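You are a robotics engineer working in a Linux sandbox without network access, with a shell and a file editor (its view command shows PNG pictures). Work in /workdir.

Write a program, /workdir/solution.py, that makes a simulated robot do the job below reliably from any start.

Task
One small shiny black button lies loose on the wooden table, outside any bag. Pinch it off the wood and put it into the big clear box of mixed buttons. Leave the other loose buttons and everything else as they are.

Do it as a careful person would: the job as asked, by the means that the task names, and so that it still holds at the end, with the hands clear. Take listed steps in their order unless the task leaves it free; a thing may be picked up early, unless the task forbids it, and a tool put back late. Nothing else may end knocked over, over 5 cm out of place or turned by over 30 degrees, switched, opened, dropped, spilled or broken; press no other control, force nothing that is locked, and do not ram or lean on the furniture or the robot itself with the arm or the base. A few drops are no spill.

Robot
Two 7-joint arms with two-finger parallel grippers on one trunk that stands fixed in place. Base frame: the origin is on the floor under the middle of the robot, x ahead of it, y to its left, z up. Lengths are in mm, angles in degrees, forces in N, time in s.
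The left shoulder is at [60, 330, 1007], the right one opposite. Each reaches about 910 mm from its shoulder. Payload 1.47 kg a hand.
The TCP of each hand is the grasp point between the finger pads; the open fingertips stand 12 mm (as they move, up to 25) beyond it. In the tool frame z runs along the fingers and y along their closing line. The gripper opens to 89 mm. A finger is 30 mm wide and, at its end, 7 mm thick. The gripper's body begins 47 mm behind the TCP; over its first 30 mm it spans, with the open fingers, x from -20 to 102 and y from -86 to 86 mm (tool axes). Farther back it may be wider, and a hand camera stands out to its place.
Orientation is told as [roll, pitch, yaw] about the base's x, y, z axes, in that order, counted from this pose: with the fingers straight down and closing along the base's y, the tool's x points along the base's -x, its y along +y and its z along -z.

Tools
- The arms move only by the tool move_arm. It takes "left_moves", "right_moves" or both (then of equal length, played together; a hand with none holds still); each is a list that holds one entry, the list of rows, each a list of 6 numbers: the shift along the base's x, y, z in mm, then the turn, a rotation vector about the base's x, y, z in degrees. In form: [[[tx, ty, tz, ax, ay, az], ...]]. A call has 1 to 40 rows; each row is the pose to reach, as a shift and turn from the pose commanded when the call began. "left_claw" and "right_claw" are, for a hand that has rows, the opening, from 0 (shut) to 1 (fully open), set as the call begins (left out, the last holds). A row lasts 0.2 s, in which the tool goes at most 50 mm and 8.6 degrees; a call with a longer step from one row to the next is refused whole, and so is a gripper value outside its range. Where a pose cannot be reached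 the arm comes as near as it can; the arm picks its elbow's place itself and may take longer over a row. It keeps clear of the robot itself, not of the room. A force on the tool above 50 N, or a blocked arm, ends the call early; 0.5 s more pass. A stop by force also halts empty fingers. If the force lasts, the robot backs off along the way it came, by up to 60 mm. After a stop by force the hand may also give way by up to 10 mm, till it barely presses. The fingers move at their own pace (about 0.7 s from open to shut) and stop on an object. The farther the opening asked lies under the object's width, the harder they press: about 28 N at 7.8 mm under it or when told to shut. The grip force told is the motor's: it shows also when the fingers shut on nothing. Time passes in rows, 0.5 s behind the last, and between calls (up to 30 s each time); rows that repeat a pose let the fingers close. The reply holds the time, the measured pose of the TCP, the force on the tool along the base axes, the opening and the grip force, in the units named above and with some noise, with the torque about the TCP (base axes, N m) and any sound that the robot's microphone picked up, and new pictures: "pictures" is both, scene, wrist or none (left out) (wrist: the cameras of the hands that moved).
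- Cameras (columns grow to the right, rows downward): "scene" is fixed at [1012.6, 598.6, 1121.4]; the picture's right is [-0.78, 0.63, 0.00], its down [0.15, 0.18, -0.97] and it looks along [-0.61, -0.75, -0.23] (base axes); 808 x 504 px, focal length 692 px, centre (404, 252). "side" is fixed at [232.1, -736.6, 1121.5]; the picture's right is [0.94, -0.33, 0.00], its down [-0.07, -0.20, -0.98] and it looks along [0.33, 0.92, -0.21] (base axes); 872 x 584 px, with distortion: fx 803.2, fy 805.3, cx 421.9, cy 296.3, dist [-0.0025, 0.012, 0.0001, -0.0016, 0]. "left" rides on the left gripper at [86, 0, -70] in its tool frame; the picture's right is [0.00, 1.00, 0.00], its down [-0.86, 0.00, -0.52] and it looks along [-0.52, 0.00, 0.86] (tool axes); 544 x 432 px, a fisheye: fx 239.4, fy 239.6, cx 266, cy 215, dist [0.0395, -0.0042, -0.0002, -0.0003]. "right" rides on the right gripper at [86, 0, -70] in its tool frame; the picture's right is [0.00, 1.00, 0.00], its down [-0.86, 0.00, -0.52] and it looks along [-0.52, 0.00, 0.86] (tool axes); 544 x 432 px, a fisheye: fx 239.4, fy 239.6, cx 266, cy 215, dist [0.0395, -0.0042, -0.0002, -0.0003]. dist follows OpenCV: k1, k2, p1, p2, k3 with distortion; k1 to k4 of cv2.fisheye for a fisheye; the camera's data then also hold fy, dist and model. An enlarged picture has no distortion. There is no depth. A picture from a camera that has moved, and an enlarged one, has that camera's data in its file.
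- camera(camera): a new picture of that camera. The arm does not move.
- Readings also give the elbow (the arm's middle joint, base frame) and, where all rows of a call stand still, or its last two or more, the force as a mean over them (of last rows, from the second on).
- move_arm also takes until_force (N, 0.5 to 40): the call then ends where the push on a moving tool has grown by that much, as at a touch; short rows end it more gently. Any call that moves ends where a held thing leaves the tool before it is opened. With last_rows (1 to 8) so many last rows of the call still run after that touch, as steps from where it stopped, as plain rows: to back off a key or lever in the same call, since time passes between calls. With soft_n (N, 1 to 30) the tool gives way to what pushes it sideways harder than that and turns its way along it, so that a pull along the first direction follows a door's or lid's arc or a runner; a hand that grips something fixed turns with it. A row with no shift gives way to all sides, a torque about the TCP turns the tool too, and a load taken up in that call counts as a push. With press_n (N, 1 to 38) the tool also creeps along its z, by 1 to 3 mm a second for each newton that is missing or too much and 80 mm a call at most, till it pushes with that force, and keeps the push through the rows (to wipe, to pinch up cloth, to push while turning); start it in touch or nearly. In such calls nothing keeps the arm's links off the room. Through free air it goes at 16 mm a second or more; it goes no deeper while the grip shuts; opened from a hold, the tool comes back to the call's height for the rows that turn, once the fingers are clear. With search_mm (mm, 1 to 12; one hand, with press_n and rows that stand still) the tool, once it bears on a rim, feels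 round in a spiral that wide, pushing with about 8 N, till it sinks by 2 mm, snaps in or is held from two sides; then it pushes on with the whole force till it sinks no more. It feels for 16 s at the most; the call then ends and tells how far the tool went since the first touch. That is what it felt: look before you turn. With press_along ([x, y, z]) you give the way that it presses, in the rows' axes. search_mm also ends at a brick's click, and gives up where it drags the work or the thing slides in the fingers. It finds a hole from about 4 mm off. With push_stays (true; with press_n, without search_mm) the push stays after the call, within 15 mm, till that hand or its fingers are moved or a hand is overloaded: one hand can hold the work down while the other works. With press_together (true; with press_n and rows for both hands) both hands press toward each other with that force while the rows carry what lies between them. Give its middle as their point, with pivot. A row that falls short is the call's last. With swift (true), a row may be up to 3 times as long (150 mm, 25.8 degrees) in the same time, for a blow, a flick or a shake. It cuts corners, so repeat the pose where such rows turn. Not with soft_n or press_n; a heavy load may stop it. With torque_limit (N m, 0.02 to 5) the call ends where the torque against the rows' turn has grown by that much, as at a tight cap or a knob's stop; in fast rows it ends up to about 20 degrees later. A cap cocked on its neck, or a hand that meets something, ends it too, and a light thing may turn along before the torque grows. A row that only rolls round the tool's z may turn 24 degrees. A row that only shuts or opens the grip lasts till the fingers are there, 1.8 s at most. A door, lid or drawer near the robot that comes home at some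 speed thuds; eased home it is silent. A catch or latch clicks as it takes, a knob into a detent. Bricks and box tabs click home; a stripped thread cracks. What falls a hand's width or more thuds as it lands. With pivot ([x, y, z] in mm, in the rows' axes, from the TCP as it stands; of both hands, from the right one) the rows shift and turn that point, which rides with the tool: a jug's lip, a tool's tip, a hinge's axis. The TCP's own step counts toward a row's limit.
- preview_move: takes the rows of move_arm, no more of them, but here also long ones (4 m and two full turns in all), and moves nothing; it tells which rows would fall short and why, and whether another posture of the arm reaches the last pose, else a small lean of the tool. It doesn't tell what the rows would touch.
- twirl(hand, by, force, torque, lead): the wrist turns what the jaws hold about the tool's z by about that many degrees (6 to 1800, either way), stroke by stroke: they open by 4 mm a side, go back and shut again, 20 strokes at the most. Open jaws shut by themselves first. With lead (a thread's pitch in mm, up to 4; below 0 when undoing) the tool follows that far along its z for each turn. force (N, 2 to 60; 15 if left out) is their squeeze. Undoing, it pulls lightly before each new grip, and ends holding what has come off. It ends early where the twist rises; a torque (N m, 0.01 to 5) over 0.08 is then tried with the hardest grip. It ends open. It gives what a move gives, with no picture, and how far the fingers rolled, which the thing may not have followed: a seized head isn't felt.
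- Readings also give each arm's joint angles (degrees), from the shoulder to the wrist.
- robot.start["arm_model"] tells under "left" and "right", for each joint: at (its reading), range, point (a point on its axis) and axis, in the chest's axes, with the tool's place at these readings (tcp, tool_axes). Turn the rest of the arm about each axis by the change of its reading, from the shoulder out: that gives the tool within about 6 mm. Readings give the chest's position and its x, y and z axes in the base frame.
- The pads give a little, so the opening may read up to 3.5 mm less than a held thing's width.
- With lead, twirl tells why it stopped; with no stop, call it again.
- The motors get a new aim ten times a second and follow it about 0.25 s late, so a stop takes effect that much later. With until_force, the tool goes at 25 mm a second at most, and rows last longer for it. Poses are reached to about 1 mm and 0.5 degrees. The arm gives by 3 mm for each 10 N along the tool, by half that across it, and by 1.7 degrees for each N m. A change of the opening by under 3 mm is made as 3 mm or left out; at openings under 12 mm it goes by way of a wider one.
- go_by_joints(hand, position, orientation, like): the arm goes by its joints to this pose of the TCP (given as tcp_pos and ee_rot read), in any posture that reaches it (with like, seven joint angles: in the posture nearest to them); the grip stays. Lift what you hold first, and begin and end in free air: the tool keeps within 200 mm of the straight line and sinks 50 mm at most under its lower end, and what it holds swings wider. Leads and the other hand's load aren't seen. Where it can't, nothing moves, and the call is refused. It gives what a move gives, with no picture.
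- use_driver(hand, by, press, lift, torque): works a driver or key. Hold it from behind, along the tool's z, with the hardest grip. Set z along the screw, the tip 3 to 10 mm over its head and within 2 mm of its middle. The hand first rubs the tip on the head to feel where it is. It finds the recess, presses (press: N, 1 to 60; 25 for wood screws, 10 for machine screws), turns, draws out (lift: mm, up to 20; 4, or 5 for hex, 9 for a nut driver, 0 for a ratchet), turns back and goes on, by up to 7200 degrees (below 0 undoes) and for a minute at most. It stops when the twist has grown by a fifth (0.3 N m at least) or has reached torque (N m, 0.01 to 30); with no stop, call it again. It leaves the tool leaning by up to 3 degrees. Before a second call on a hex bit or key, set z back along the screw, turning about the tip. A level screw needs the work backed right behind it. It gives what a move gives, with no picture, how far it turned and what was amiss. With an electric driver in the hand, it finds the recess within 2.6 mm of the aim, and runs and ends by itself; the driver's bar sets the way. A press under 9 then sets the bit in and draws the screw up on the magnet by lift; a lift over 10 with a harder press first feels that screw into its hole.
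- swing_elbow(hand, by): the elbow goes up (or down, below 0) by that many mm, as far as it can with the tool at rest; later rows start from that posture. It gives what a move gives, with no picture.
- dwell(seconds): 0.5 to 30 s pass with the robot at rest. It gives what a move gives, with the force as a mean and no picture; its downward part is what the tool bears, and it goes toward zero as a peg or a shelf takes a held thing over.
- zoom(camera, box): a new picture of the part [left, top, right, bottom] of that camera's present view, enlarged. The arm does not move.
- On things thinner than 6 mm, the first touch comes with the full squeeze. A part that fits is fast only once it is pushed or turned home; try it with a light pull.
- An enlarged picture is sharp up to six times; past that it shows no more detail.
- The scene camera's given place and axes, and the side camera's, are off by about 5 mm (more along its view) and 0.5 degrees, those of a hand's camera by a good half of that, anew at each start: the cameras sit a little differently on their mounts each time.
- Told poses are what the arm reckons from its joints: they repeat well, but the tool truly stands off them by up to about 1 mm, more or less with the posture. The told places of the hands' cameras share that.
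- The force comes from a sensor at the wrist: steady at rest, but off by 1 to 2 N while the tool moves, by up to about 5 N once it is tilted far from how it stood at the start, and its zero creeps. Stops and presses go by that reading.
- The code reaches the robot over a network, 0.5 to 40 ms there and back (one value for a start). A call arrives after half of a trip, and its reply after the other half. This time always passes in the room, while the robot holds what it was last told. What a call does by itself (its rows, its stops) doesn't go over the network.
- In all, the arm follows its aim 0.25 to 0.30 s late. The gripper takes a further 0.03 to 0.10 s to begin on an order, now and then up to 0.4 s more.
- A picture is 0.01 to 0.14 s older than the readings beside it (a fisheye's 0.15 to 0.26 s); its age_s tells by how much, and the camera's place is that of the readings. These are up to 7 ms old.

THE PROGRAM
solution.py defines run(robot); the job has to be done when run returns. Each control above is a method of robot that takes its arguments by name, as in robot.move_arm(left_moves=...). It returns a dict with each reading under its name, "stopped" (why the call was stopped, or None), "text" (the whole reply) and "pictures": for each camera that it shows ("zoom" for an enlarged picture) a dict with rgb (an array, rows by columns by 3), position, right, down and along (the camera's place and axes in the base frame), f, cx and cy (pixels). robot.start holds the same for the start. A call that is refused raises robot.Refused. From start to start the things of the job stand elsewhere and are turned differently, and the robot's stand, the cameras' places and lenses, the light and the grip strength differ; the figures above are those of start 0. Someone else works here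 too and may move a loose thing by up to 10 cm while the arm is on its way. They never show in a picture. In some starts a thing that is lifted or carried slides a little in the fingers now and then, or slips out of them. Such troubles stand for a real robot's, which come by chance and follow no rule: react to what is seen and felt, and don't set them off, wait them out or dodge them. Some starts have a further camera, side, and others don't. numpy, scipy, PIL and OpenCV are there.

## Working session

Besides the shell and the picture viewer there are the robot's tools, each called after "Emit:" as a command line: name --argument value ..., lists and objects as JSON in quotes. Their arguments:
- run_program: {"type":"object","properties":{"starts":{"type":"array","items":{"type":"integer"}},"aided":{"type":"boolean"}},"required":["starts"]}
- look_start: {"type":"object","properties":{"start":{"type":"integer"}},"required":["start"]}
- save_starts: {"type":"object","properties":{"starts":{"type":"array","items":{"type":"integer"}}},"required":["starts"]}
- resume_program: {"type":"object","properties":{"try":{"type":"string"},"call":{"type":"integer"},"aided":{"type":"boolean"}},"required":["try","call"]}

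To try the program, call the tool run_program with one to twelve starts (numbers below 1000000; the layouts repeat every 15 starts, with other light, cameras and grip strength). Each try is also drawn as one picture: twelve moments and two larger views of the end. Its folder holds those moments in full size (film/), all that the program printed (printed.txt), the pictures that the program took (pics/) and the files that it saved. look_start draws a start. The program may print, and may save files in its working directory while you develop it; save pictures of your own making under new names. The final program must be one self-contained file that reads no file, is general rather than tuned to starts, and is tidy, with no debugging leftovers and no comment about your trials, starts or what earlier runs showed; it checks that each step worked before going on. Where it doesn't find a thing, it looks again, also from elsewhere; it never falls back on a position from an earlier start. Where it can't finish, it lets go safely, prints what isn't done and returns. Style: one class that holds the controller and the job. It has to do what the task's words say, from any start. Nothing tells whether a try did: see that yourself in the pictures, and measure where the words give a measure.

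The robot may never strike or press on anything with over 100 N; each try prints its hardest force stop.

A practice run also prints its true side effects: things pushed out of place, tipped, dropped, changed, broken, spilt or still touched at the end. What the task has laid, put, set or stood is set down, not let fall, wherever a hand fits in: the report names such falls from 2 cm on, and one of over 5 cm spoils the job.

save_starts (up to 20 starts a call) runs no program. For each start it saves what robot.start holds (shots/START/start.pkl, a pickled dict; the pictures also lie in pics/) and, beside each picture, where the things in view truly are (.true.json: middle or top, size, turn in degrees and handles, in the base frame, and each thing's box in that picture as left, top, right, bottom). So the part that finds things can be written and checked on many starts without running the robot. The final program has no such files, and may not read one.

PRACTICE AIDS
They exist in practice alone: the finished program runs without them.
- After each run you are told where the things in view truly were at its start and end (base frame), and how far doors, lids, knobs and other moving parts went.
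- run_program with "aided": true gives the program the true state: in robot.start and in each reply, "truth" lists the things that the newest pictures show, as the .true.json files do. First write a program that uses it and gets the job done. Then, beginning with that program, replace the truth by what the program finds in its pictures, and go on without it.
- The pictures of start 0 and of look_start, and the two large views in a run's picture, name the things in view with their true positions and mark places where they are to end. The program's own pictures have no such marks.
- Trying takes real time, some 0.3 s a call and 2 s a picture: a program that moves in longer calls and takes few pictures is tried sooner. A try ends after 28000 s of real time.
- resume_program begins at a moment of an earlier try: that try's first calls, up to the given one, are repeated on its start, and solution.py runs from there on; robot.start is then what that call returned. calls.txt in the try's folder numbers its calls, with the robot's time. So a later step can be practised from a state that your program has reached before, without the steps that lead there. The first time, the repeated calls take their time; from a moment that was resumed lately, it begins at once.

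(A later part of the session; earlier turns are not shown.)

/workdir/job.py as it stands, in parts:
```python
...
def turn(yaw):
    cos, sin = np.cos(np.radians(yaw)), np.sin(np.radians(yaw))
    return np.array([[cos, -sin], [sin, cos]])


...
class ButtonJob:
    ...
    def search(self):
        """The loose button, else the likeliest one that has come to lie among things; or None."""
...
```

View /workdir/v/m.png

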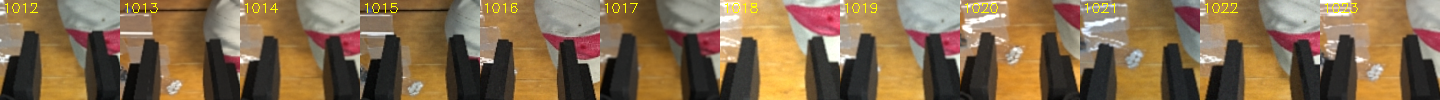

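Emit:
run_program --starts '[248,249,250,251,252,253,254,255,256,257,258,259]'

```text
start 248: the program ran to its end; ended at 95 s after 51 calls; force stops 0; side effects: none; picture: runs/073_start248/film.png
truly, at the start (base frame, mm): small button middle [450.0, 275.0, 741.0], turned -94.0 degrees; button box middle [722.0, 0.0, 779.0], turned -44.0 degrees; baseball cap middle [577.0, 387.0, 768.0]; zip bag middle [581.0, 195.0, 740.0]; large button middle [608.0, 114.0, 742.0], turned 52.0 degrees; large button middle [625.0, 142.0, 742.0], turned 12.0 degrees; large button middle [652.0, 158.0, 742.0], turned -28.0 degrees
truly, at the end (base frame, mm): small button middle [682.0, 6.0, 793.0], turned -168.0 degrees; button box middle [722.0, 0.0, 779.0], turned -44.0 degrees; zip bag middle [581.0, 195.0, 740.0]; large button middle [608.0, 114.0, 742.0], turned 52.0 degrees; large button middle [625.0, 142.0, 742.0], turned 12.0 degrees; large button middle [652.0, 158.0, 742.0], turned -28.0 degrees; small button middle [692.0, 179.0, 741.0], turned 79.0 degrees; baseball cap middle [577.0, 387.0, 768.0]; zip bag middle [720.0, 204.0, 741.0]; zip bag middle [776.0, 195.0, 743.0]; zip bag middle [752.0, 262.0, 740.0]; large button middle [778.0, 110.0, 742.0], turned 110.0 degrees; zip bag middle [752.0, 280.0, 741.0]; bag of large cream buttons middle [822.0, 154.0, 753.0], turned -45.0 degrees; zip bag middle [783.0, 306.0, 742.0]; bag of blue buttons middle [839.0, 188.0, 746.0], turned -45.0 degrees
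Done: the black button is set down in the box.

start 249: the program ran to its end; ended at 90 s after 46 calls; force stops 0; side effects: none; picture: runs/073_start249/film.png
truly, at the start (base frame, mm): small button middle [421.0, 159.0, 741.0], turned 60.0 degrees; button box middle [722.0, -71.0, 779.0], turned -44.0 degrees; baseball cap middle [578.0, 316.0, 768.0]; large button middle [608.0, 43.0, 742.0], turned 52.0 degrees
truly, at the end (base frame, mm): small button middle [688.0, -81.0, 787.0], turned 56.0 degrees; button box middle [722.0, -71.0, 779.0], turned -44.0 degrees; zip bag middle [581.0, 124.0, 740.0]; baseball cap middle [578.0, 316.0, 768.0]; large button middle [625.0, 71.0, 742.0], turned 12.0 degrees; large button middle [608.0, 43.0, 742.0], turned 52.0 degrees; large button middle [652.0, 87.0, 742.0], turned -28.0 degrees; small button middle [692.0, 108.0, 741.0], turned 79.0 degrees; zip bag middle [720.0, 133.0, 741.0]; zip bag middle [752.0, 191.0, 740.0]; zip bag middle [752.0, 209.0, 741.0]; zip bag middle [776.0, 124.0, 743.0]; zip bag middle [784.0, 235.0, 742.0]; large button middle [778.0, 39.0, 742.0], turned 110.0 degrees; bag of large cream buttons middle [822.0, 83.0, 753.0], turned -45.0 degrees; bag of a few white buttons middle [803.0, 285.0, 743.0], turned -45.0 degrees
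Done: the black button is set down in the box.

start 250: the program ran to its end; ended at 162 s after 201 calls; force stops 0; side effects: button black on the floor; button black was dropped, not set down; small button was let fall 77 cm into its place; picture: runs/073_start250/film.png
truly, at the start (base frame, mm): small button middle [428.0, 274.0, 741.0], turned 79.0 degrees; button box middle [722.0, 0.0, 779.0], turned -44.0 degrees; baseball cap middle [577.0, 387.0, 768.0]; zip bag middle [581.0, 195.0, 740.0]
truly, at the end (base frame, mm): small button middle [342.0, -39.0, 1.0], turned -170.0 degrees; button box middle [722.0, 0.0, 779.0], turned -44.0 degrees; large button middle [608.0, 114.0, 742.0], turned 52.0 degrees; large button middle [625.0, 142.0, 742.0], turned 12.0 degrees; zip bag middle [581.0, 195.0, 740.0]; large button middle [652.0, 158.0, 742.0], turned -28.0 degrees; small button middle [692.0, 179.0, 741.0], turned 79.0 degrees; large button middle [778.0, 110.0, 742.0], turned 110.0 degrees; zip bag middle [720.0, 204.0, 741.0]
Not done: the black button is not set down in the box, since it was heard to fall and was not found again.

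start 251: the program ran to its end; ended at 95 s after 51 calls; force stops 0; side effects: none; picture: runs/073_start251/film.png
truly, at the start (base frame, mm): small button middle [455.0, 189.0, 741.0], turned 50.0 degrees; button box middle [722.0, -70.0, 779.0], turned -44.0 degrees; baseball cap middle [577.0, 317.0, 768.0]; zip bag middle [581.0, 124.0, 740.0]; large button middle [625.0, 71.0, 742.0], turned 12.0 degrees; large button middle [652.0, 87.0, 742.0], turned -28.0 degrees; large button middle [608.0, 44.0, 742.0], turned 52.0 degrees; zip bag middle [752.0, 209.0, 741.0]; small button middle [692.0, 109.0, 741.0], turned 79.0 degrees; zip bag middle [720.0, 133.0, 741.0]; zip bag middle [752.0, 191.0, 740.0]; zip bag middle [783.0, 235.0, 742.0]; bag of a few white buttons middle [802.0, 285.0, 743.0], turned -45.0 degrees
truly, at the end (base frame, mm): small button middle [689.0, -64.0, 792.0], turned 82.0 degrees; button box middle [722.0, -70.0, 779.0], turned -44.0 degrees; zip bag middle [581.0, 124.0, 740.0]; baseball cap middle [577.0, 317.0, 768.0]; large button middle [625.0, 71.0, 742.0], turned 12.0 degrees; large button middle [608.0, 44.0, 742.0], turned 52.0 degrees; large button middle [652.0, 87.0, 742.0], turned -28.0 degrees; small button middle [692.0, 109.0, 741.0], turned 79.0 degrees; zip bag middle [720.0, 133.0, 741.0]; zip bag middle [752.0, 191.0, 740.0]; zip bag middle [752.0, 209.0, 741.0]; zip bag middle [776.0, 124.0, 743.0]; zip bag middle [783.0, 235.0, 742.0]; large button middle [778.0, 40.0, 742.0], turned 110.0 degrees; bag of large cream buttons middle [822.0, 84.0, 753.0], turned -45.0 degrees; bag of a few white buttons middle [802.0, 285.0, 743.0], turned -45.0 degrees
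Done: the black button is set down in the box.

start 252: the program ran to its end; ended at 90 s after 51 calls; force stops 0; side effects: none; picture: runs/073_start252/film.png
truly, at the start (base frame, mm): small button middle [538.0, 53.0, 741.0], turned -79.0 degrees; button box middle [722.0, -70.0, 779.0], turned -44.0 degrees; baseball cap middle [577.0, 317.0, 768.0]; zip bag middle [581.0, 124.0, 740.0]; large button middle [608.0, 44.0, 742.0], turned 52.0 degrees
truly, at the end (base frame, mm): small button middle [696.0, -77.0, 792.0], turned -106.0 degrees; button box middle [722.0, -70.0, 779.0], turned -44.0 degrees; zip bag middle [581.0, 124.0, 740.0]; baseball cap middle [577.0, 317.0, 768.0]; large button middle [625.0, 71.0, 742.0], turned 12.0 degrees; large button middle [608.0, 44.0, 742.0], turned 52.0 degrees; large button middle [652.0, 87.0, 742.0], turned -28.0 degrees; small button middle [692.0, 109.0, 741.0], turned 79.0 degrees; zip bag middle [720.0, 133.0, 741.0]; zip bag middle [752.0, 191.0, 740.0]; zip bag middle [752.0, 209.0, 741.0]; zip bag middle [776.0, 124.0, 743.0]; zip bag middle [783.0, 235.0, 742.0]; large button middle [778.0, 40.0, 742.0], turned 110.0 degrees; bag of large cream buttons middle [822.0, 84.0, 753.0], turned -45.0 degrees; bag of a few white buttons middle [802.0, 285.0, 743.0], turned -45.0 degrees
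Done: the black button is set down in the box.

start 253: the program ran to its end; ended at 94 s after 51 calls; force stops 0; side effects: none; picture: runs/073_start253/film.png
truly, at the start (base frame, mm): small button middle [401.0, 169.0, 741.0], turned -130.0 degrees; button box middle [687.0, -106.0, 779.0], turned -44.0 degrees; baseball cap middle [542.0, 281.0, 768.0]; large button middle [573.0, 8.0, 742.0], turned 52.0 degrees
truly, at the end (base frame, mm): small button middle [650.0, -99.0, 794.0], turned -89.0 degrees; button box middle [687.0, -106.0, 779.0], turned -44.0 degrees; baseball cap middle [542.0, 281.0, 768.0]; zip bag middle [546.0, 89.0, 740.0]; large button middle [590.0, 36.0, 742.0], turned 12.0 degrees; large button middle [616.0, 51.0, 742.0], turned -28.0 degrees; large button middle [573.0, 8.0, 742.0], turned 52.0 degrees; small button middle [656.0, 73.0, 741.0], turned 79.0 degrees; zip bag middle [685.0, 98.0, 741.0]; zip bag middle [717.0, 173.0, 741.0]; zip bag middle [716.0, 156.0, 740.0]; zip bag middle [741.0, 88.0, 743.0]; zip bag middle [748.0, 200.0, 742.0]; bag of a few white buttons middle [767.0, 249.0, 743.0], turned -45.0 degrees; large button middle [743.0, 4.0, 742.0], turned 110.0 degrees; bag of large cream buttons middle [787.0, 48.0, 753.0], turned -45.0 degrees
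Done: the black button is set down in the box.

start 254: the program ran to its end; ended at 92 s after 46 calls; force stops 0; side effects: button black does not stay where it was left; picture: runs/073_start254/film.png
truly, at the start (base frame, mm): small button middle [421.0, 186.0, 741.0], turned -65.0 degrees; button box middle [722.0, -70.0, 779.0], turned -44.0 degrees; large button middle [608.0, 44.0, 742.0], turned 52.0 degrees; baseball cap middle [577.0, 317.0, 768.0]
truly, at the end (base frame, mm): small button middle [686.0, -65.0, 794.0], turned -59.0 degrees; button box middle [722.0, -70.0, 779.0], turned -44.0 degrees; zip bag middle [581.0, 124.0, 740.0]; baseball cap middle [577.0, 317.0, 768.0]; large button middle [625.0, 71.0, 742.0], turned 12.0 degrees; large button middle [608.0, 44.0, 742.0], turned 52.0 degrees; large button middle [652.0, 87.0, 742.0], turned -28.0 degrees; small button middle [692.0, 109.0, 741.0], turned 79.0 degrees; zip bag middle [720.0, 133.0, 741.0]; zip bag middle [752.0, 191.0, 740.0]; zip bag middle [752.0, 209.0, 741.0]; zip bag middle [776.0, 124.0, 743.0]; zip bag middle [783.0, 235.0, 742.0]; large button middle [778.0, 40.0, 742.0], turned 110.0 degrees; bag of large cream buttons middle [822.0, 84.0, 753.0], turned -45.0 degrees; bag of a few white buttons middle [802.0, 285.0, 743.0], turned -45.0 degrees
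Done: the black button is set down in the box.

start 255: the program ran to its end; ended at 97 s after 51 calls; force stops 0; side effects: none; picture: runs/073_start255/film.png
truly, at the start (base frame, mm): small button middle [443.0, 163.0, 741.0], turned 13.0 degrees; button box middle [652.0, -71.0, 779.0], turned -44.0 degrees; baseball cap middle [507.0, 316.0, 768.0]; zip bag middle [511.0, 124.0, 740.0]; large button middle [554.0, 71.0, 742.0], turned 12.0 degrees; large button middle [581.0, 87.0, 742.0], turned -28.0 degrees; large button middle [538.0, 43.0, 742.0], turned 52.0 degrees; small button middle [621.0, 108.0, 741.0], turned 79.0 degrees; zip bag middle [649.0, 133.0, 741.0]; zip bag middle [681.0, 209.0, 741.0]; zip bag middle [681.0, 191.0, 740.0]; zip bag middle [713.0, 235.0, 742.0]; bag of a few white buttons middle [732.0, 285.0, 743.0], turned -45.0 degrees; zip bag middle [705.0, 124.0, 743.0]
truly, at the end (base frame, mm): small button middle [611.0, -63.0, 791.0], turned 11.0 degrees; button box middle [652.0, -71.0, 779.0], turned -44.0 degrees; zip bag middle [511.0, 124.0, 740.0]; large button middle [581.0, 87.0, 742.0], turned -28.0 degrees; large button middle [554.0, 71.0, 742.0], turned 12.0 degrees; baseball cap middle [507.0, 316.0, 768.0]; small button middle [621.0, 108.0, 741.0], turned 79.0 degrees; large button middle [538.0, 43.0, 742.0], turned 52.0 degrees; zip bag middle [649.0, 133.0, 741.0]; zip bag middle [681.0, 191.0, 740.0]; zip bag middle [681.0, 209.0, 741.0]; zip bag middle [705.0, 124.0, 743.0]; zip bag middle [713.0, 235.0, 742.0]; large button middle [708.0, 39.0, 742.0], turned 110.0 degrees; bag of large cream buttons middle [751.0, 83.0, 753.0], turned -45.0 degrees; bag of blue buttons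 middle [769.0, 117.0, 746.0], turned -45.0 degrees
Done: the black button is set down in the box.

start 256: the program ran to its end; ended at 94 s after 51 calls; force stops 0; side effects: none; picture: runs/073_start256/film.png
truly, at the start (base frame, mm): small button middle [395.0, 206.0, 741.0], turned 1.0 degrees; button box middle [652.0, -70.0, 779.0], turned -44.0 degrees; baseball cap middle [507.0, 317.0, 768.0]; zip bag middle [511.0, 124.0, 740.0]; large button middle [554.0, 71.0, 742.0], turned 12.0 degrees; large button middle [538.0, 44.0, 742.0], turned 52.0 degrees; large button middle [581.0, 87.0, 742.0], turned -28.0 degrees; small button middle [621.0, 109.0, 741.0], turned 79.0 degrees; zip bag middle [649.0, 133.0, 741.0]; zip bag middle [681.0, 209.0, 741.0]; zip bag middle [681.0, 191.0, 740.0]; zip bag middle [713.0, 235.0, 742.0]; zip bag middle [705.0, 124.0, 743.0]
truly, at the end (base frame, mm): small button middle [626.0, -70.0, 795.0], turned -12.0 degrees; button box middle [652.0, -70.0, 779.0], turned -44.0 degrees; zip bag middle [511.0, 124.0, 740.0]; large button middle [581.0, 87.0, 742.0], turned -28.0 degrees; large button middle [554.0, 71.0, 742.0], turned 12.0 degrees; baseball cap middle [507.0, 317.0, 768.0]; small button middle [621.0, 109.0, 741.0], turned 79.0 degrees; large button middle [538.0, 44.0, 742.0], turned 52.0 degrees; zip bag middle [649.0, 133.0, 741.0]; zip bag middle [681.0, 191.0, 740.0]; zip bag middle [681.0, 209.0, 741.0]; zip bag middle [705.0, 124.0, 743.0]; zip bag middle [713.0, 235.0, 742.0]; large button middle [708.0, 40.0, 742.0], turned 110.0 degrees; bag of large cream buttons middle [751.0, 84.0, 753.0], turned -45.0 degrees; bag of blue buttons middle [769.0, 117.0,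 746.0], turned -45.0 degrees
Done: the black button is set down in the box.

start 257: the program ran to its end; ended at 87 s after 46 calls; force stops 0; side effects: none; picture: runs/073_start257/film.png
truly, at the start (base frame, mm): small button middle [536.0, 95.0, 741.0], turned 137.0 degrees; button box middle [722.0, -71.0, 779.0], turned -44.0 degrees; baseball cap middle [578.0, 316.0, 768.0]; zip bag middle [581.0, 124.0, 740.0]; large button middle [625.0, 71.0, 742.0], turned 12.0 degrees; large button middle [608.0, 43.0, 742.0], turned 52.0 degrees; large button middle [652.0, 87.0, 742.0], turned -28.0 degrees; small button middle [692.0, 108.0, 741.0], turned 79.0 degrees; zip bag middle [720.0, 133.0, 741.0]
truly, at the end (base frame, mm): small button middle [690.0, -71.0, 795.0], turned 139.0 degrees; button box middle [722.0, -71.0, 779.0], turned -44.0 degrees; zip bag middle [581.0, 124.0, 740.0]; baseball cap middle [578.0, 316.0, 768.0]; large button middle [625.0, 71.0, 742.0], turned 12.0 degrees; large button middle [608.0, 43.0, 742.0], turned 52.0 degrees; large button middle [652.0, 87.0, 742.0], turned -28.0 degrees; small button middle [692.0, 108.0, 741.0], turned 79.0 degrees; zip bag middle [720.0, 133.0, 741.0]; zip bag middle [752.0, 191.0, 740.0]; zip bag middle [752.0, 209.0, 741.0]; zip bag middle [776.0, 124.0, 743.0]; zip bag middle [784.0, 235.0, 742.0]; large button middle [778.0, 39.0, 742.0], turned 110.0 degrees; bag of large cream buttons middle [822.0, 83.0, 753.0], turned -45.0 degrees; bag of a few white buttons middle [803.0, 285.0, 743.0], turned -45.0 degrees
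Done: the black button is set down in the box.

start 258: the program ran to its end; ended at 94 s after 50 calls; force stops 0; side effects: none; picture: runs/073_start258/film.png
truly, at the start (base frame, mm): small button middle [439.0, 176.0, 741.0], turned 110.0 degrees; button box middle [687.0, -35.0, 779.0], turned -44.0 degrees; baseball cap middle [542.0, 352.0, 768.0]; zip bag middle [546.0, 159.0, 740.0]; large button middle [590.0, 106.0, 742.0], turned 12.0 degrees; large button middle [573.0, 79.0, 742.0], turned 52.0 degrees; large button middle [616.0, 122.0, 742.0], turned -28.0 degrees; small button middle [656.0, 144.0, 741.0], turned 79.0 degrees
truly, at the end (base frame, mm): small button middle [648.0, -34.0, 796.0], turned 94.0 degrees; button box middle [687.0, -35.0, 779.0], turned -44.0 degrees; zip bag middle [546.0, 159.0, 740.0]; large button middle [590.0, 106.0, 742.0], turned 12.0 degrees; large button middle [573.0, 79.0, 742.0], turned 52.0 degrees; large button middle [616.0, 122.0, 742.0], turned -28.0 degrees; small button middle [656.0, 144.0, 741.0], turned 79.0 degrees; baseball cap middle [542.0, 352.0, 768.0]; zip bag middle [685.0, 168.0, 741.0]; zip bag middle [716.0, 226.0, 740.0]; zip bag middle [717.0, 244.0, 741.0]; zip bag middle [741.0, 159.0, 743.0]; large button middle [743.0, 75.0, 742.0], turned 110.0 degrees; bag of large cream buttons middle [787.0, 119.0, 753.0], turned -45.0 degrees; zip bag middle [748.0, 270.0, 742.0]; bag of blue buttons middle [804.0, 152.0, 746.0], turned -45.0 degrees
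Done: the black button is set down in the box.

start 259: the program ran to its end; ended at 95 s after 51 calls; force stops 0; side effects: none; picture: runs/073_start259/film.png
truly, at the start (base frame, mm): small button middle [474.0, 209.0, 741.0], turned -42.0 degrees; button box middle [722.0, -70.0, 779.0], turned -44.0 degrees; baseball cap middle [577.0, 317.0, 768.0]; zip bag middle [581.0, 124.0, 740.0]; large button middle [625.0, 71.0, 742.0], turned 12.0 degrees; large button middle [608.0, 44.0, 742.0], turned 52.0 degrees; large button middle [652.0, 87.0, 742.0], turned -28.0 degrees
truly, at the end (base frame, mm): small button middle [691.0, -76.0, 797.0], turned -153.0 degrees; button box middle [722.0, -70.0, 779.0], turned -44.0 degrees; zip bag middle [581.0, 124.0, 740.0]; baseball cap middle [577.0, 317.0, 768.0]; large button middle [625.0, 71.0, 742.0], turned 12.0 degrees; large button middle [608.0, 44.0, 742.0], turned 52.0 degrees; large button middle [652.0, 87.0, 742.0], turned -28.0 degrees; small button middle [692.0, 109.0, 741.0], turned 79.0 degrees; zip bag middle [720.0, 133.0, 741.0]; zip bag middle [752.0, 191.0, 740.0]; zip bag middle [752.0, 209.0, 741.0]; zip bag middle [776.0, 124.0, 743.0]; zip bag middle [783.0, 235.0, 742.0]; large button middle [778.0, 40.0, 742.0], turned 110.0 degrees; bag of large cream buttons middle [822.0, 84.0, 753.0], turned -45.0 degrees; bag of a few white buttons middle [802.0, 285.0, 743.0], turned -45.0 degrees
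Done: the black button is set down in the box.
```

```bash
cd /workdir && sed -n 8,60p runs/073_start250/calls.txt | grep -v -e zoom -e camera | tr '\n' ';'; ls runs/073_start250/film | tr '\n' ' '; echo 'def run(robot): print({k: robot.start.get(k) for k in ("time_s","left_tcp_pos","left_ee_rot","left_gripper_width","stopped","heard")}, [t["centre"] for t in robot.start["truth"] if t["name"]=="small button"])' > solution.py
```

```text
9 17.2 s dwell;13 19.2 s move_arm;14 20.2 s dwell;17 21.4 s move_arm;18 27.3 s move_arm;19 28.4 s dwell;22 29.4 s move_arm;23 31.2 s move_arm;24 32.3 s dwell;27 33.1 s move_arm;28 34.9 s move_arm;29 35.9 s dwell;31 39.1 s move_arm;32 40.2 s move_arm;33 41.8 s move_arm;34 42.8 s dwell;42 45.9 s move_arm;43 47.0 s dwell;49 49.3 s move_arm;50 50.3 s dwell;53 51.5 s move_arm;54 57.6 s move_arm;55 58.7 s dwell;58 59.8 s move_arm;59 61.5 s move_arm;60 62.5 s dwell;00_0s.png 01_11s.png 02_27s.png 03_46s.png 04_58s.png 05_70s.png 06_82s.png 07_96s.png 08_108s.png 09_131s.png 10_147s.png 11_162s.png 
```

View /workdir/runs/073_start250/film.png

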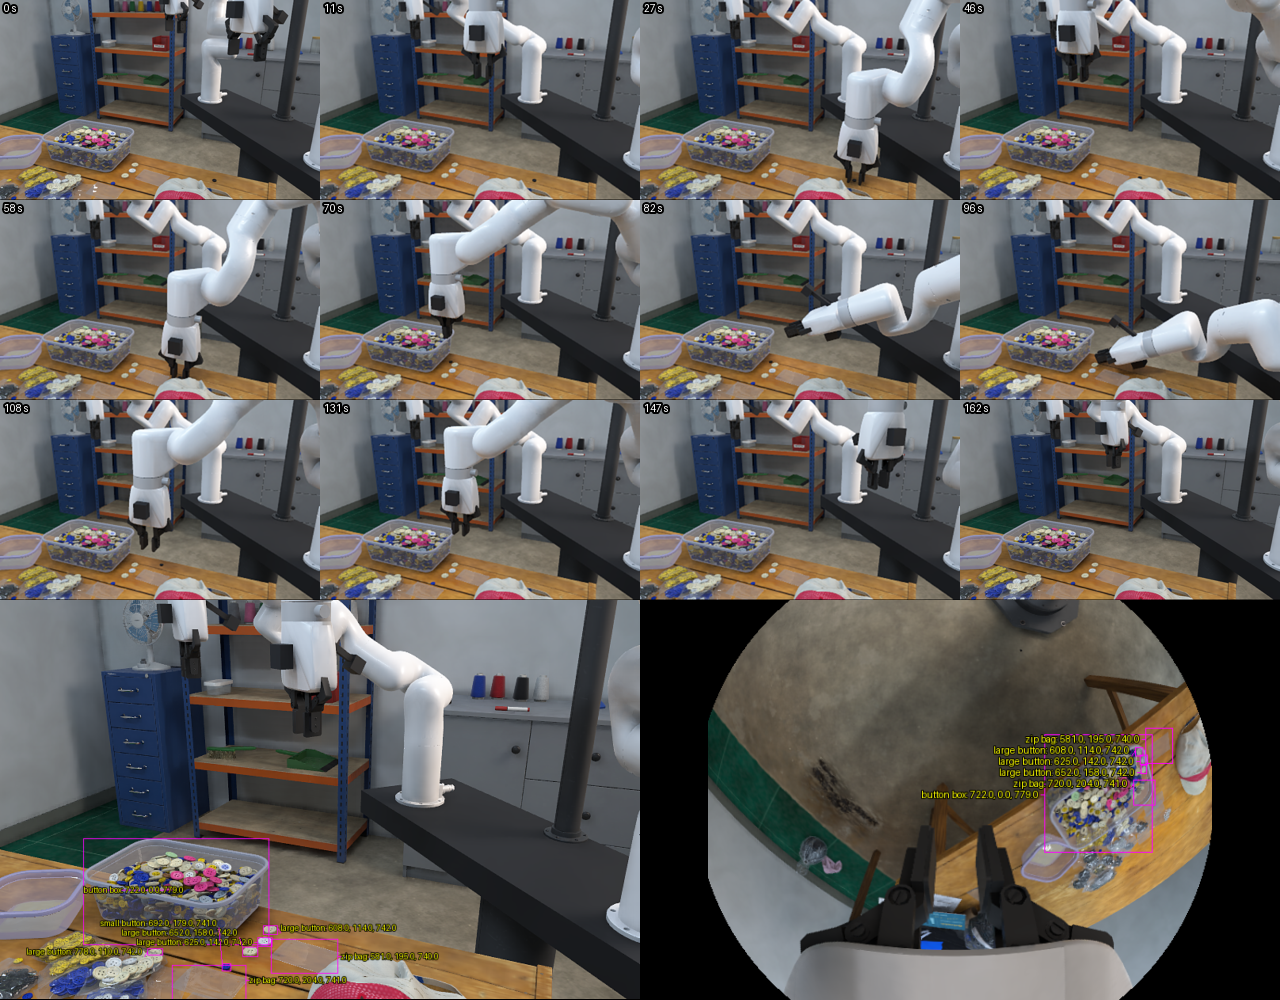

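```bash
cd /workdir && cat > t72.py <<'EOF'
import glob, re, numpy as np, ast
from job import turn
for f in sorted(glob.glob("runs/0[2-5]*/log.txt")):
    L = open(f).read().splitlines(); box = None
    for i, l in enumerate(L):
        m = re.search(r">> fit_box \(.*?array\(\[\s*([-\d.]+),\s*([-\d.]+)", l)
        if m and box is None: box = np.array([float(m[1]), float(m[2])])
        if " carry" in l and "left the tool" in l and box is not None:
            tcp = ast.literal_eval(re.search(r"\[[-\d., ]+\]", l)[0])
            rest = None
            for k in L[i + 1:i + 7]:
                b = re.search(r"\[\((\[[-\d., ]+\])", k)
                if b: rest = ast.literal_eval(b[1])
            a = (np.array(tcp[:2]) - box) @ turn(-44); h = tcp[2] - 765
            r = None if rest is None else (np.r_[(np.array(rest[:2]) - box) @ turn(-44), rest[2] - 740]).round().astype(int).tolist()
            if h > 30 and a[0] < -100: print(f[5:-8].replace("_start", "_"), a.round().astype(int).tolist(), round(h), "->", r, end=" | ")
EOF
python3 t72.py; echo; python3 - <<'EOF'
import glob, re, numpy as np, ast
from job import turn
for f in sorted(glob.glob("runs/059*/log.txt"))[:12:2]:
    L = open(f).read().splitlines(); box = None
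    for l in L:
        m = re.search(r">> fit_box \(.*?array\(\[\s*([-\d.]+),\s*([-\d.]+)", l)
        if m and box is None: box = np.array([float(m[1]), float(m[2])])
        if ">> route" in l:
            R = np.array(ast.literal_eval(l.split("route")[1].strip())); P = (R[:, :2] - box) @ turn(-44)
            print(box, " ".join(f"{p[0]:.0f},{p[1]:.0f}:{z-765:.0f}" for p, z in zip(P, R[:, 2]) if p[0] > -230)); break
EOF
```

```text
[716. -68.] -213,-1:43 -192,-2:50 -172,-3:85 -150,-4:85 -130,-6:85 -108,-7:85 -84,-9:85 -64,-12:79 -42,-16:80 -22,-21:82
[ 686. -107.] -228,1:11 -209,1:43 -188,0:51 -165,-1:85 -147,-2:85 -126,-3:85 -105,-5:85 -82,-7:85 -62,-10:81 -41,-15:83 -22,-21:84
[647. -71.] -230,3:11 -209,-1:44 -187,-5:51 -167,-7:86 -148,-9:86 -125,-12:86 -106,-14:86 -84,-16:86 -63,-18:82 -43,-19:82 -22,-21:82
[722. -68.] -226,-12:10 -206,-11:43 -186,-12:71 -166,-11:85 -144,-11:85 -124,-11:85 -103,-12:85 -83,-13:85 -62,-14:77 -41,-16:79 -22,-21:80
[722. -68.] -228,4:11 -206,1:43 -186,-2:51 -167,-4:85 -146,-7:85 -126,-9:85 -105,-12:85 -84,-15:85 -63,-17:80 -42,-20:81 -22,-21:83
[683. -35.] -228,132:24 -221,114:13 -212,94:42 -200,77:49 -186,61:70 -172,48:84 -155,37:84 -137,25:84 -119,16:84 -101,7:84 -80,-2:84 -62,-9:79 -43,-15:79 -22,-21:79
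```

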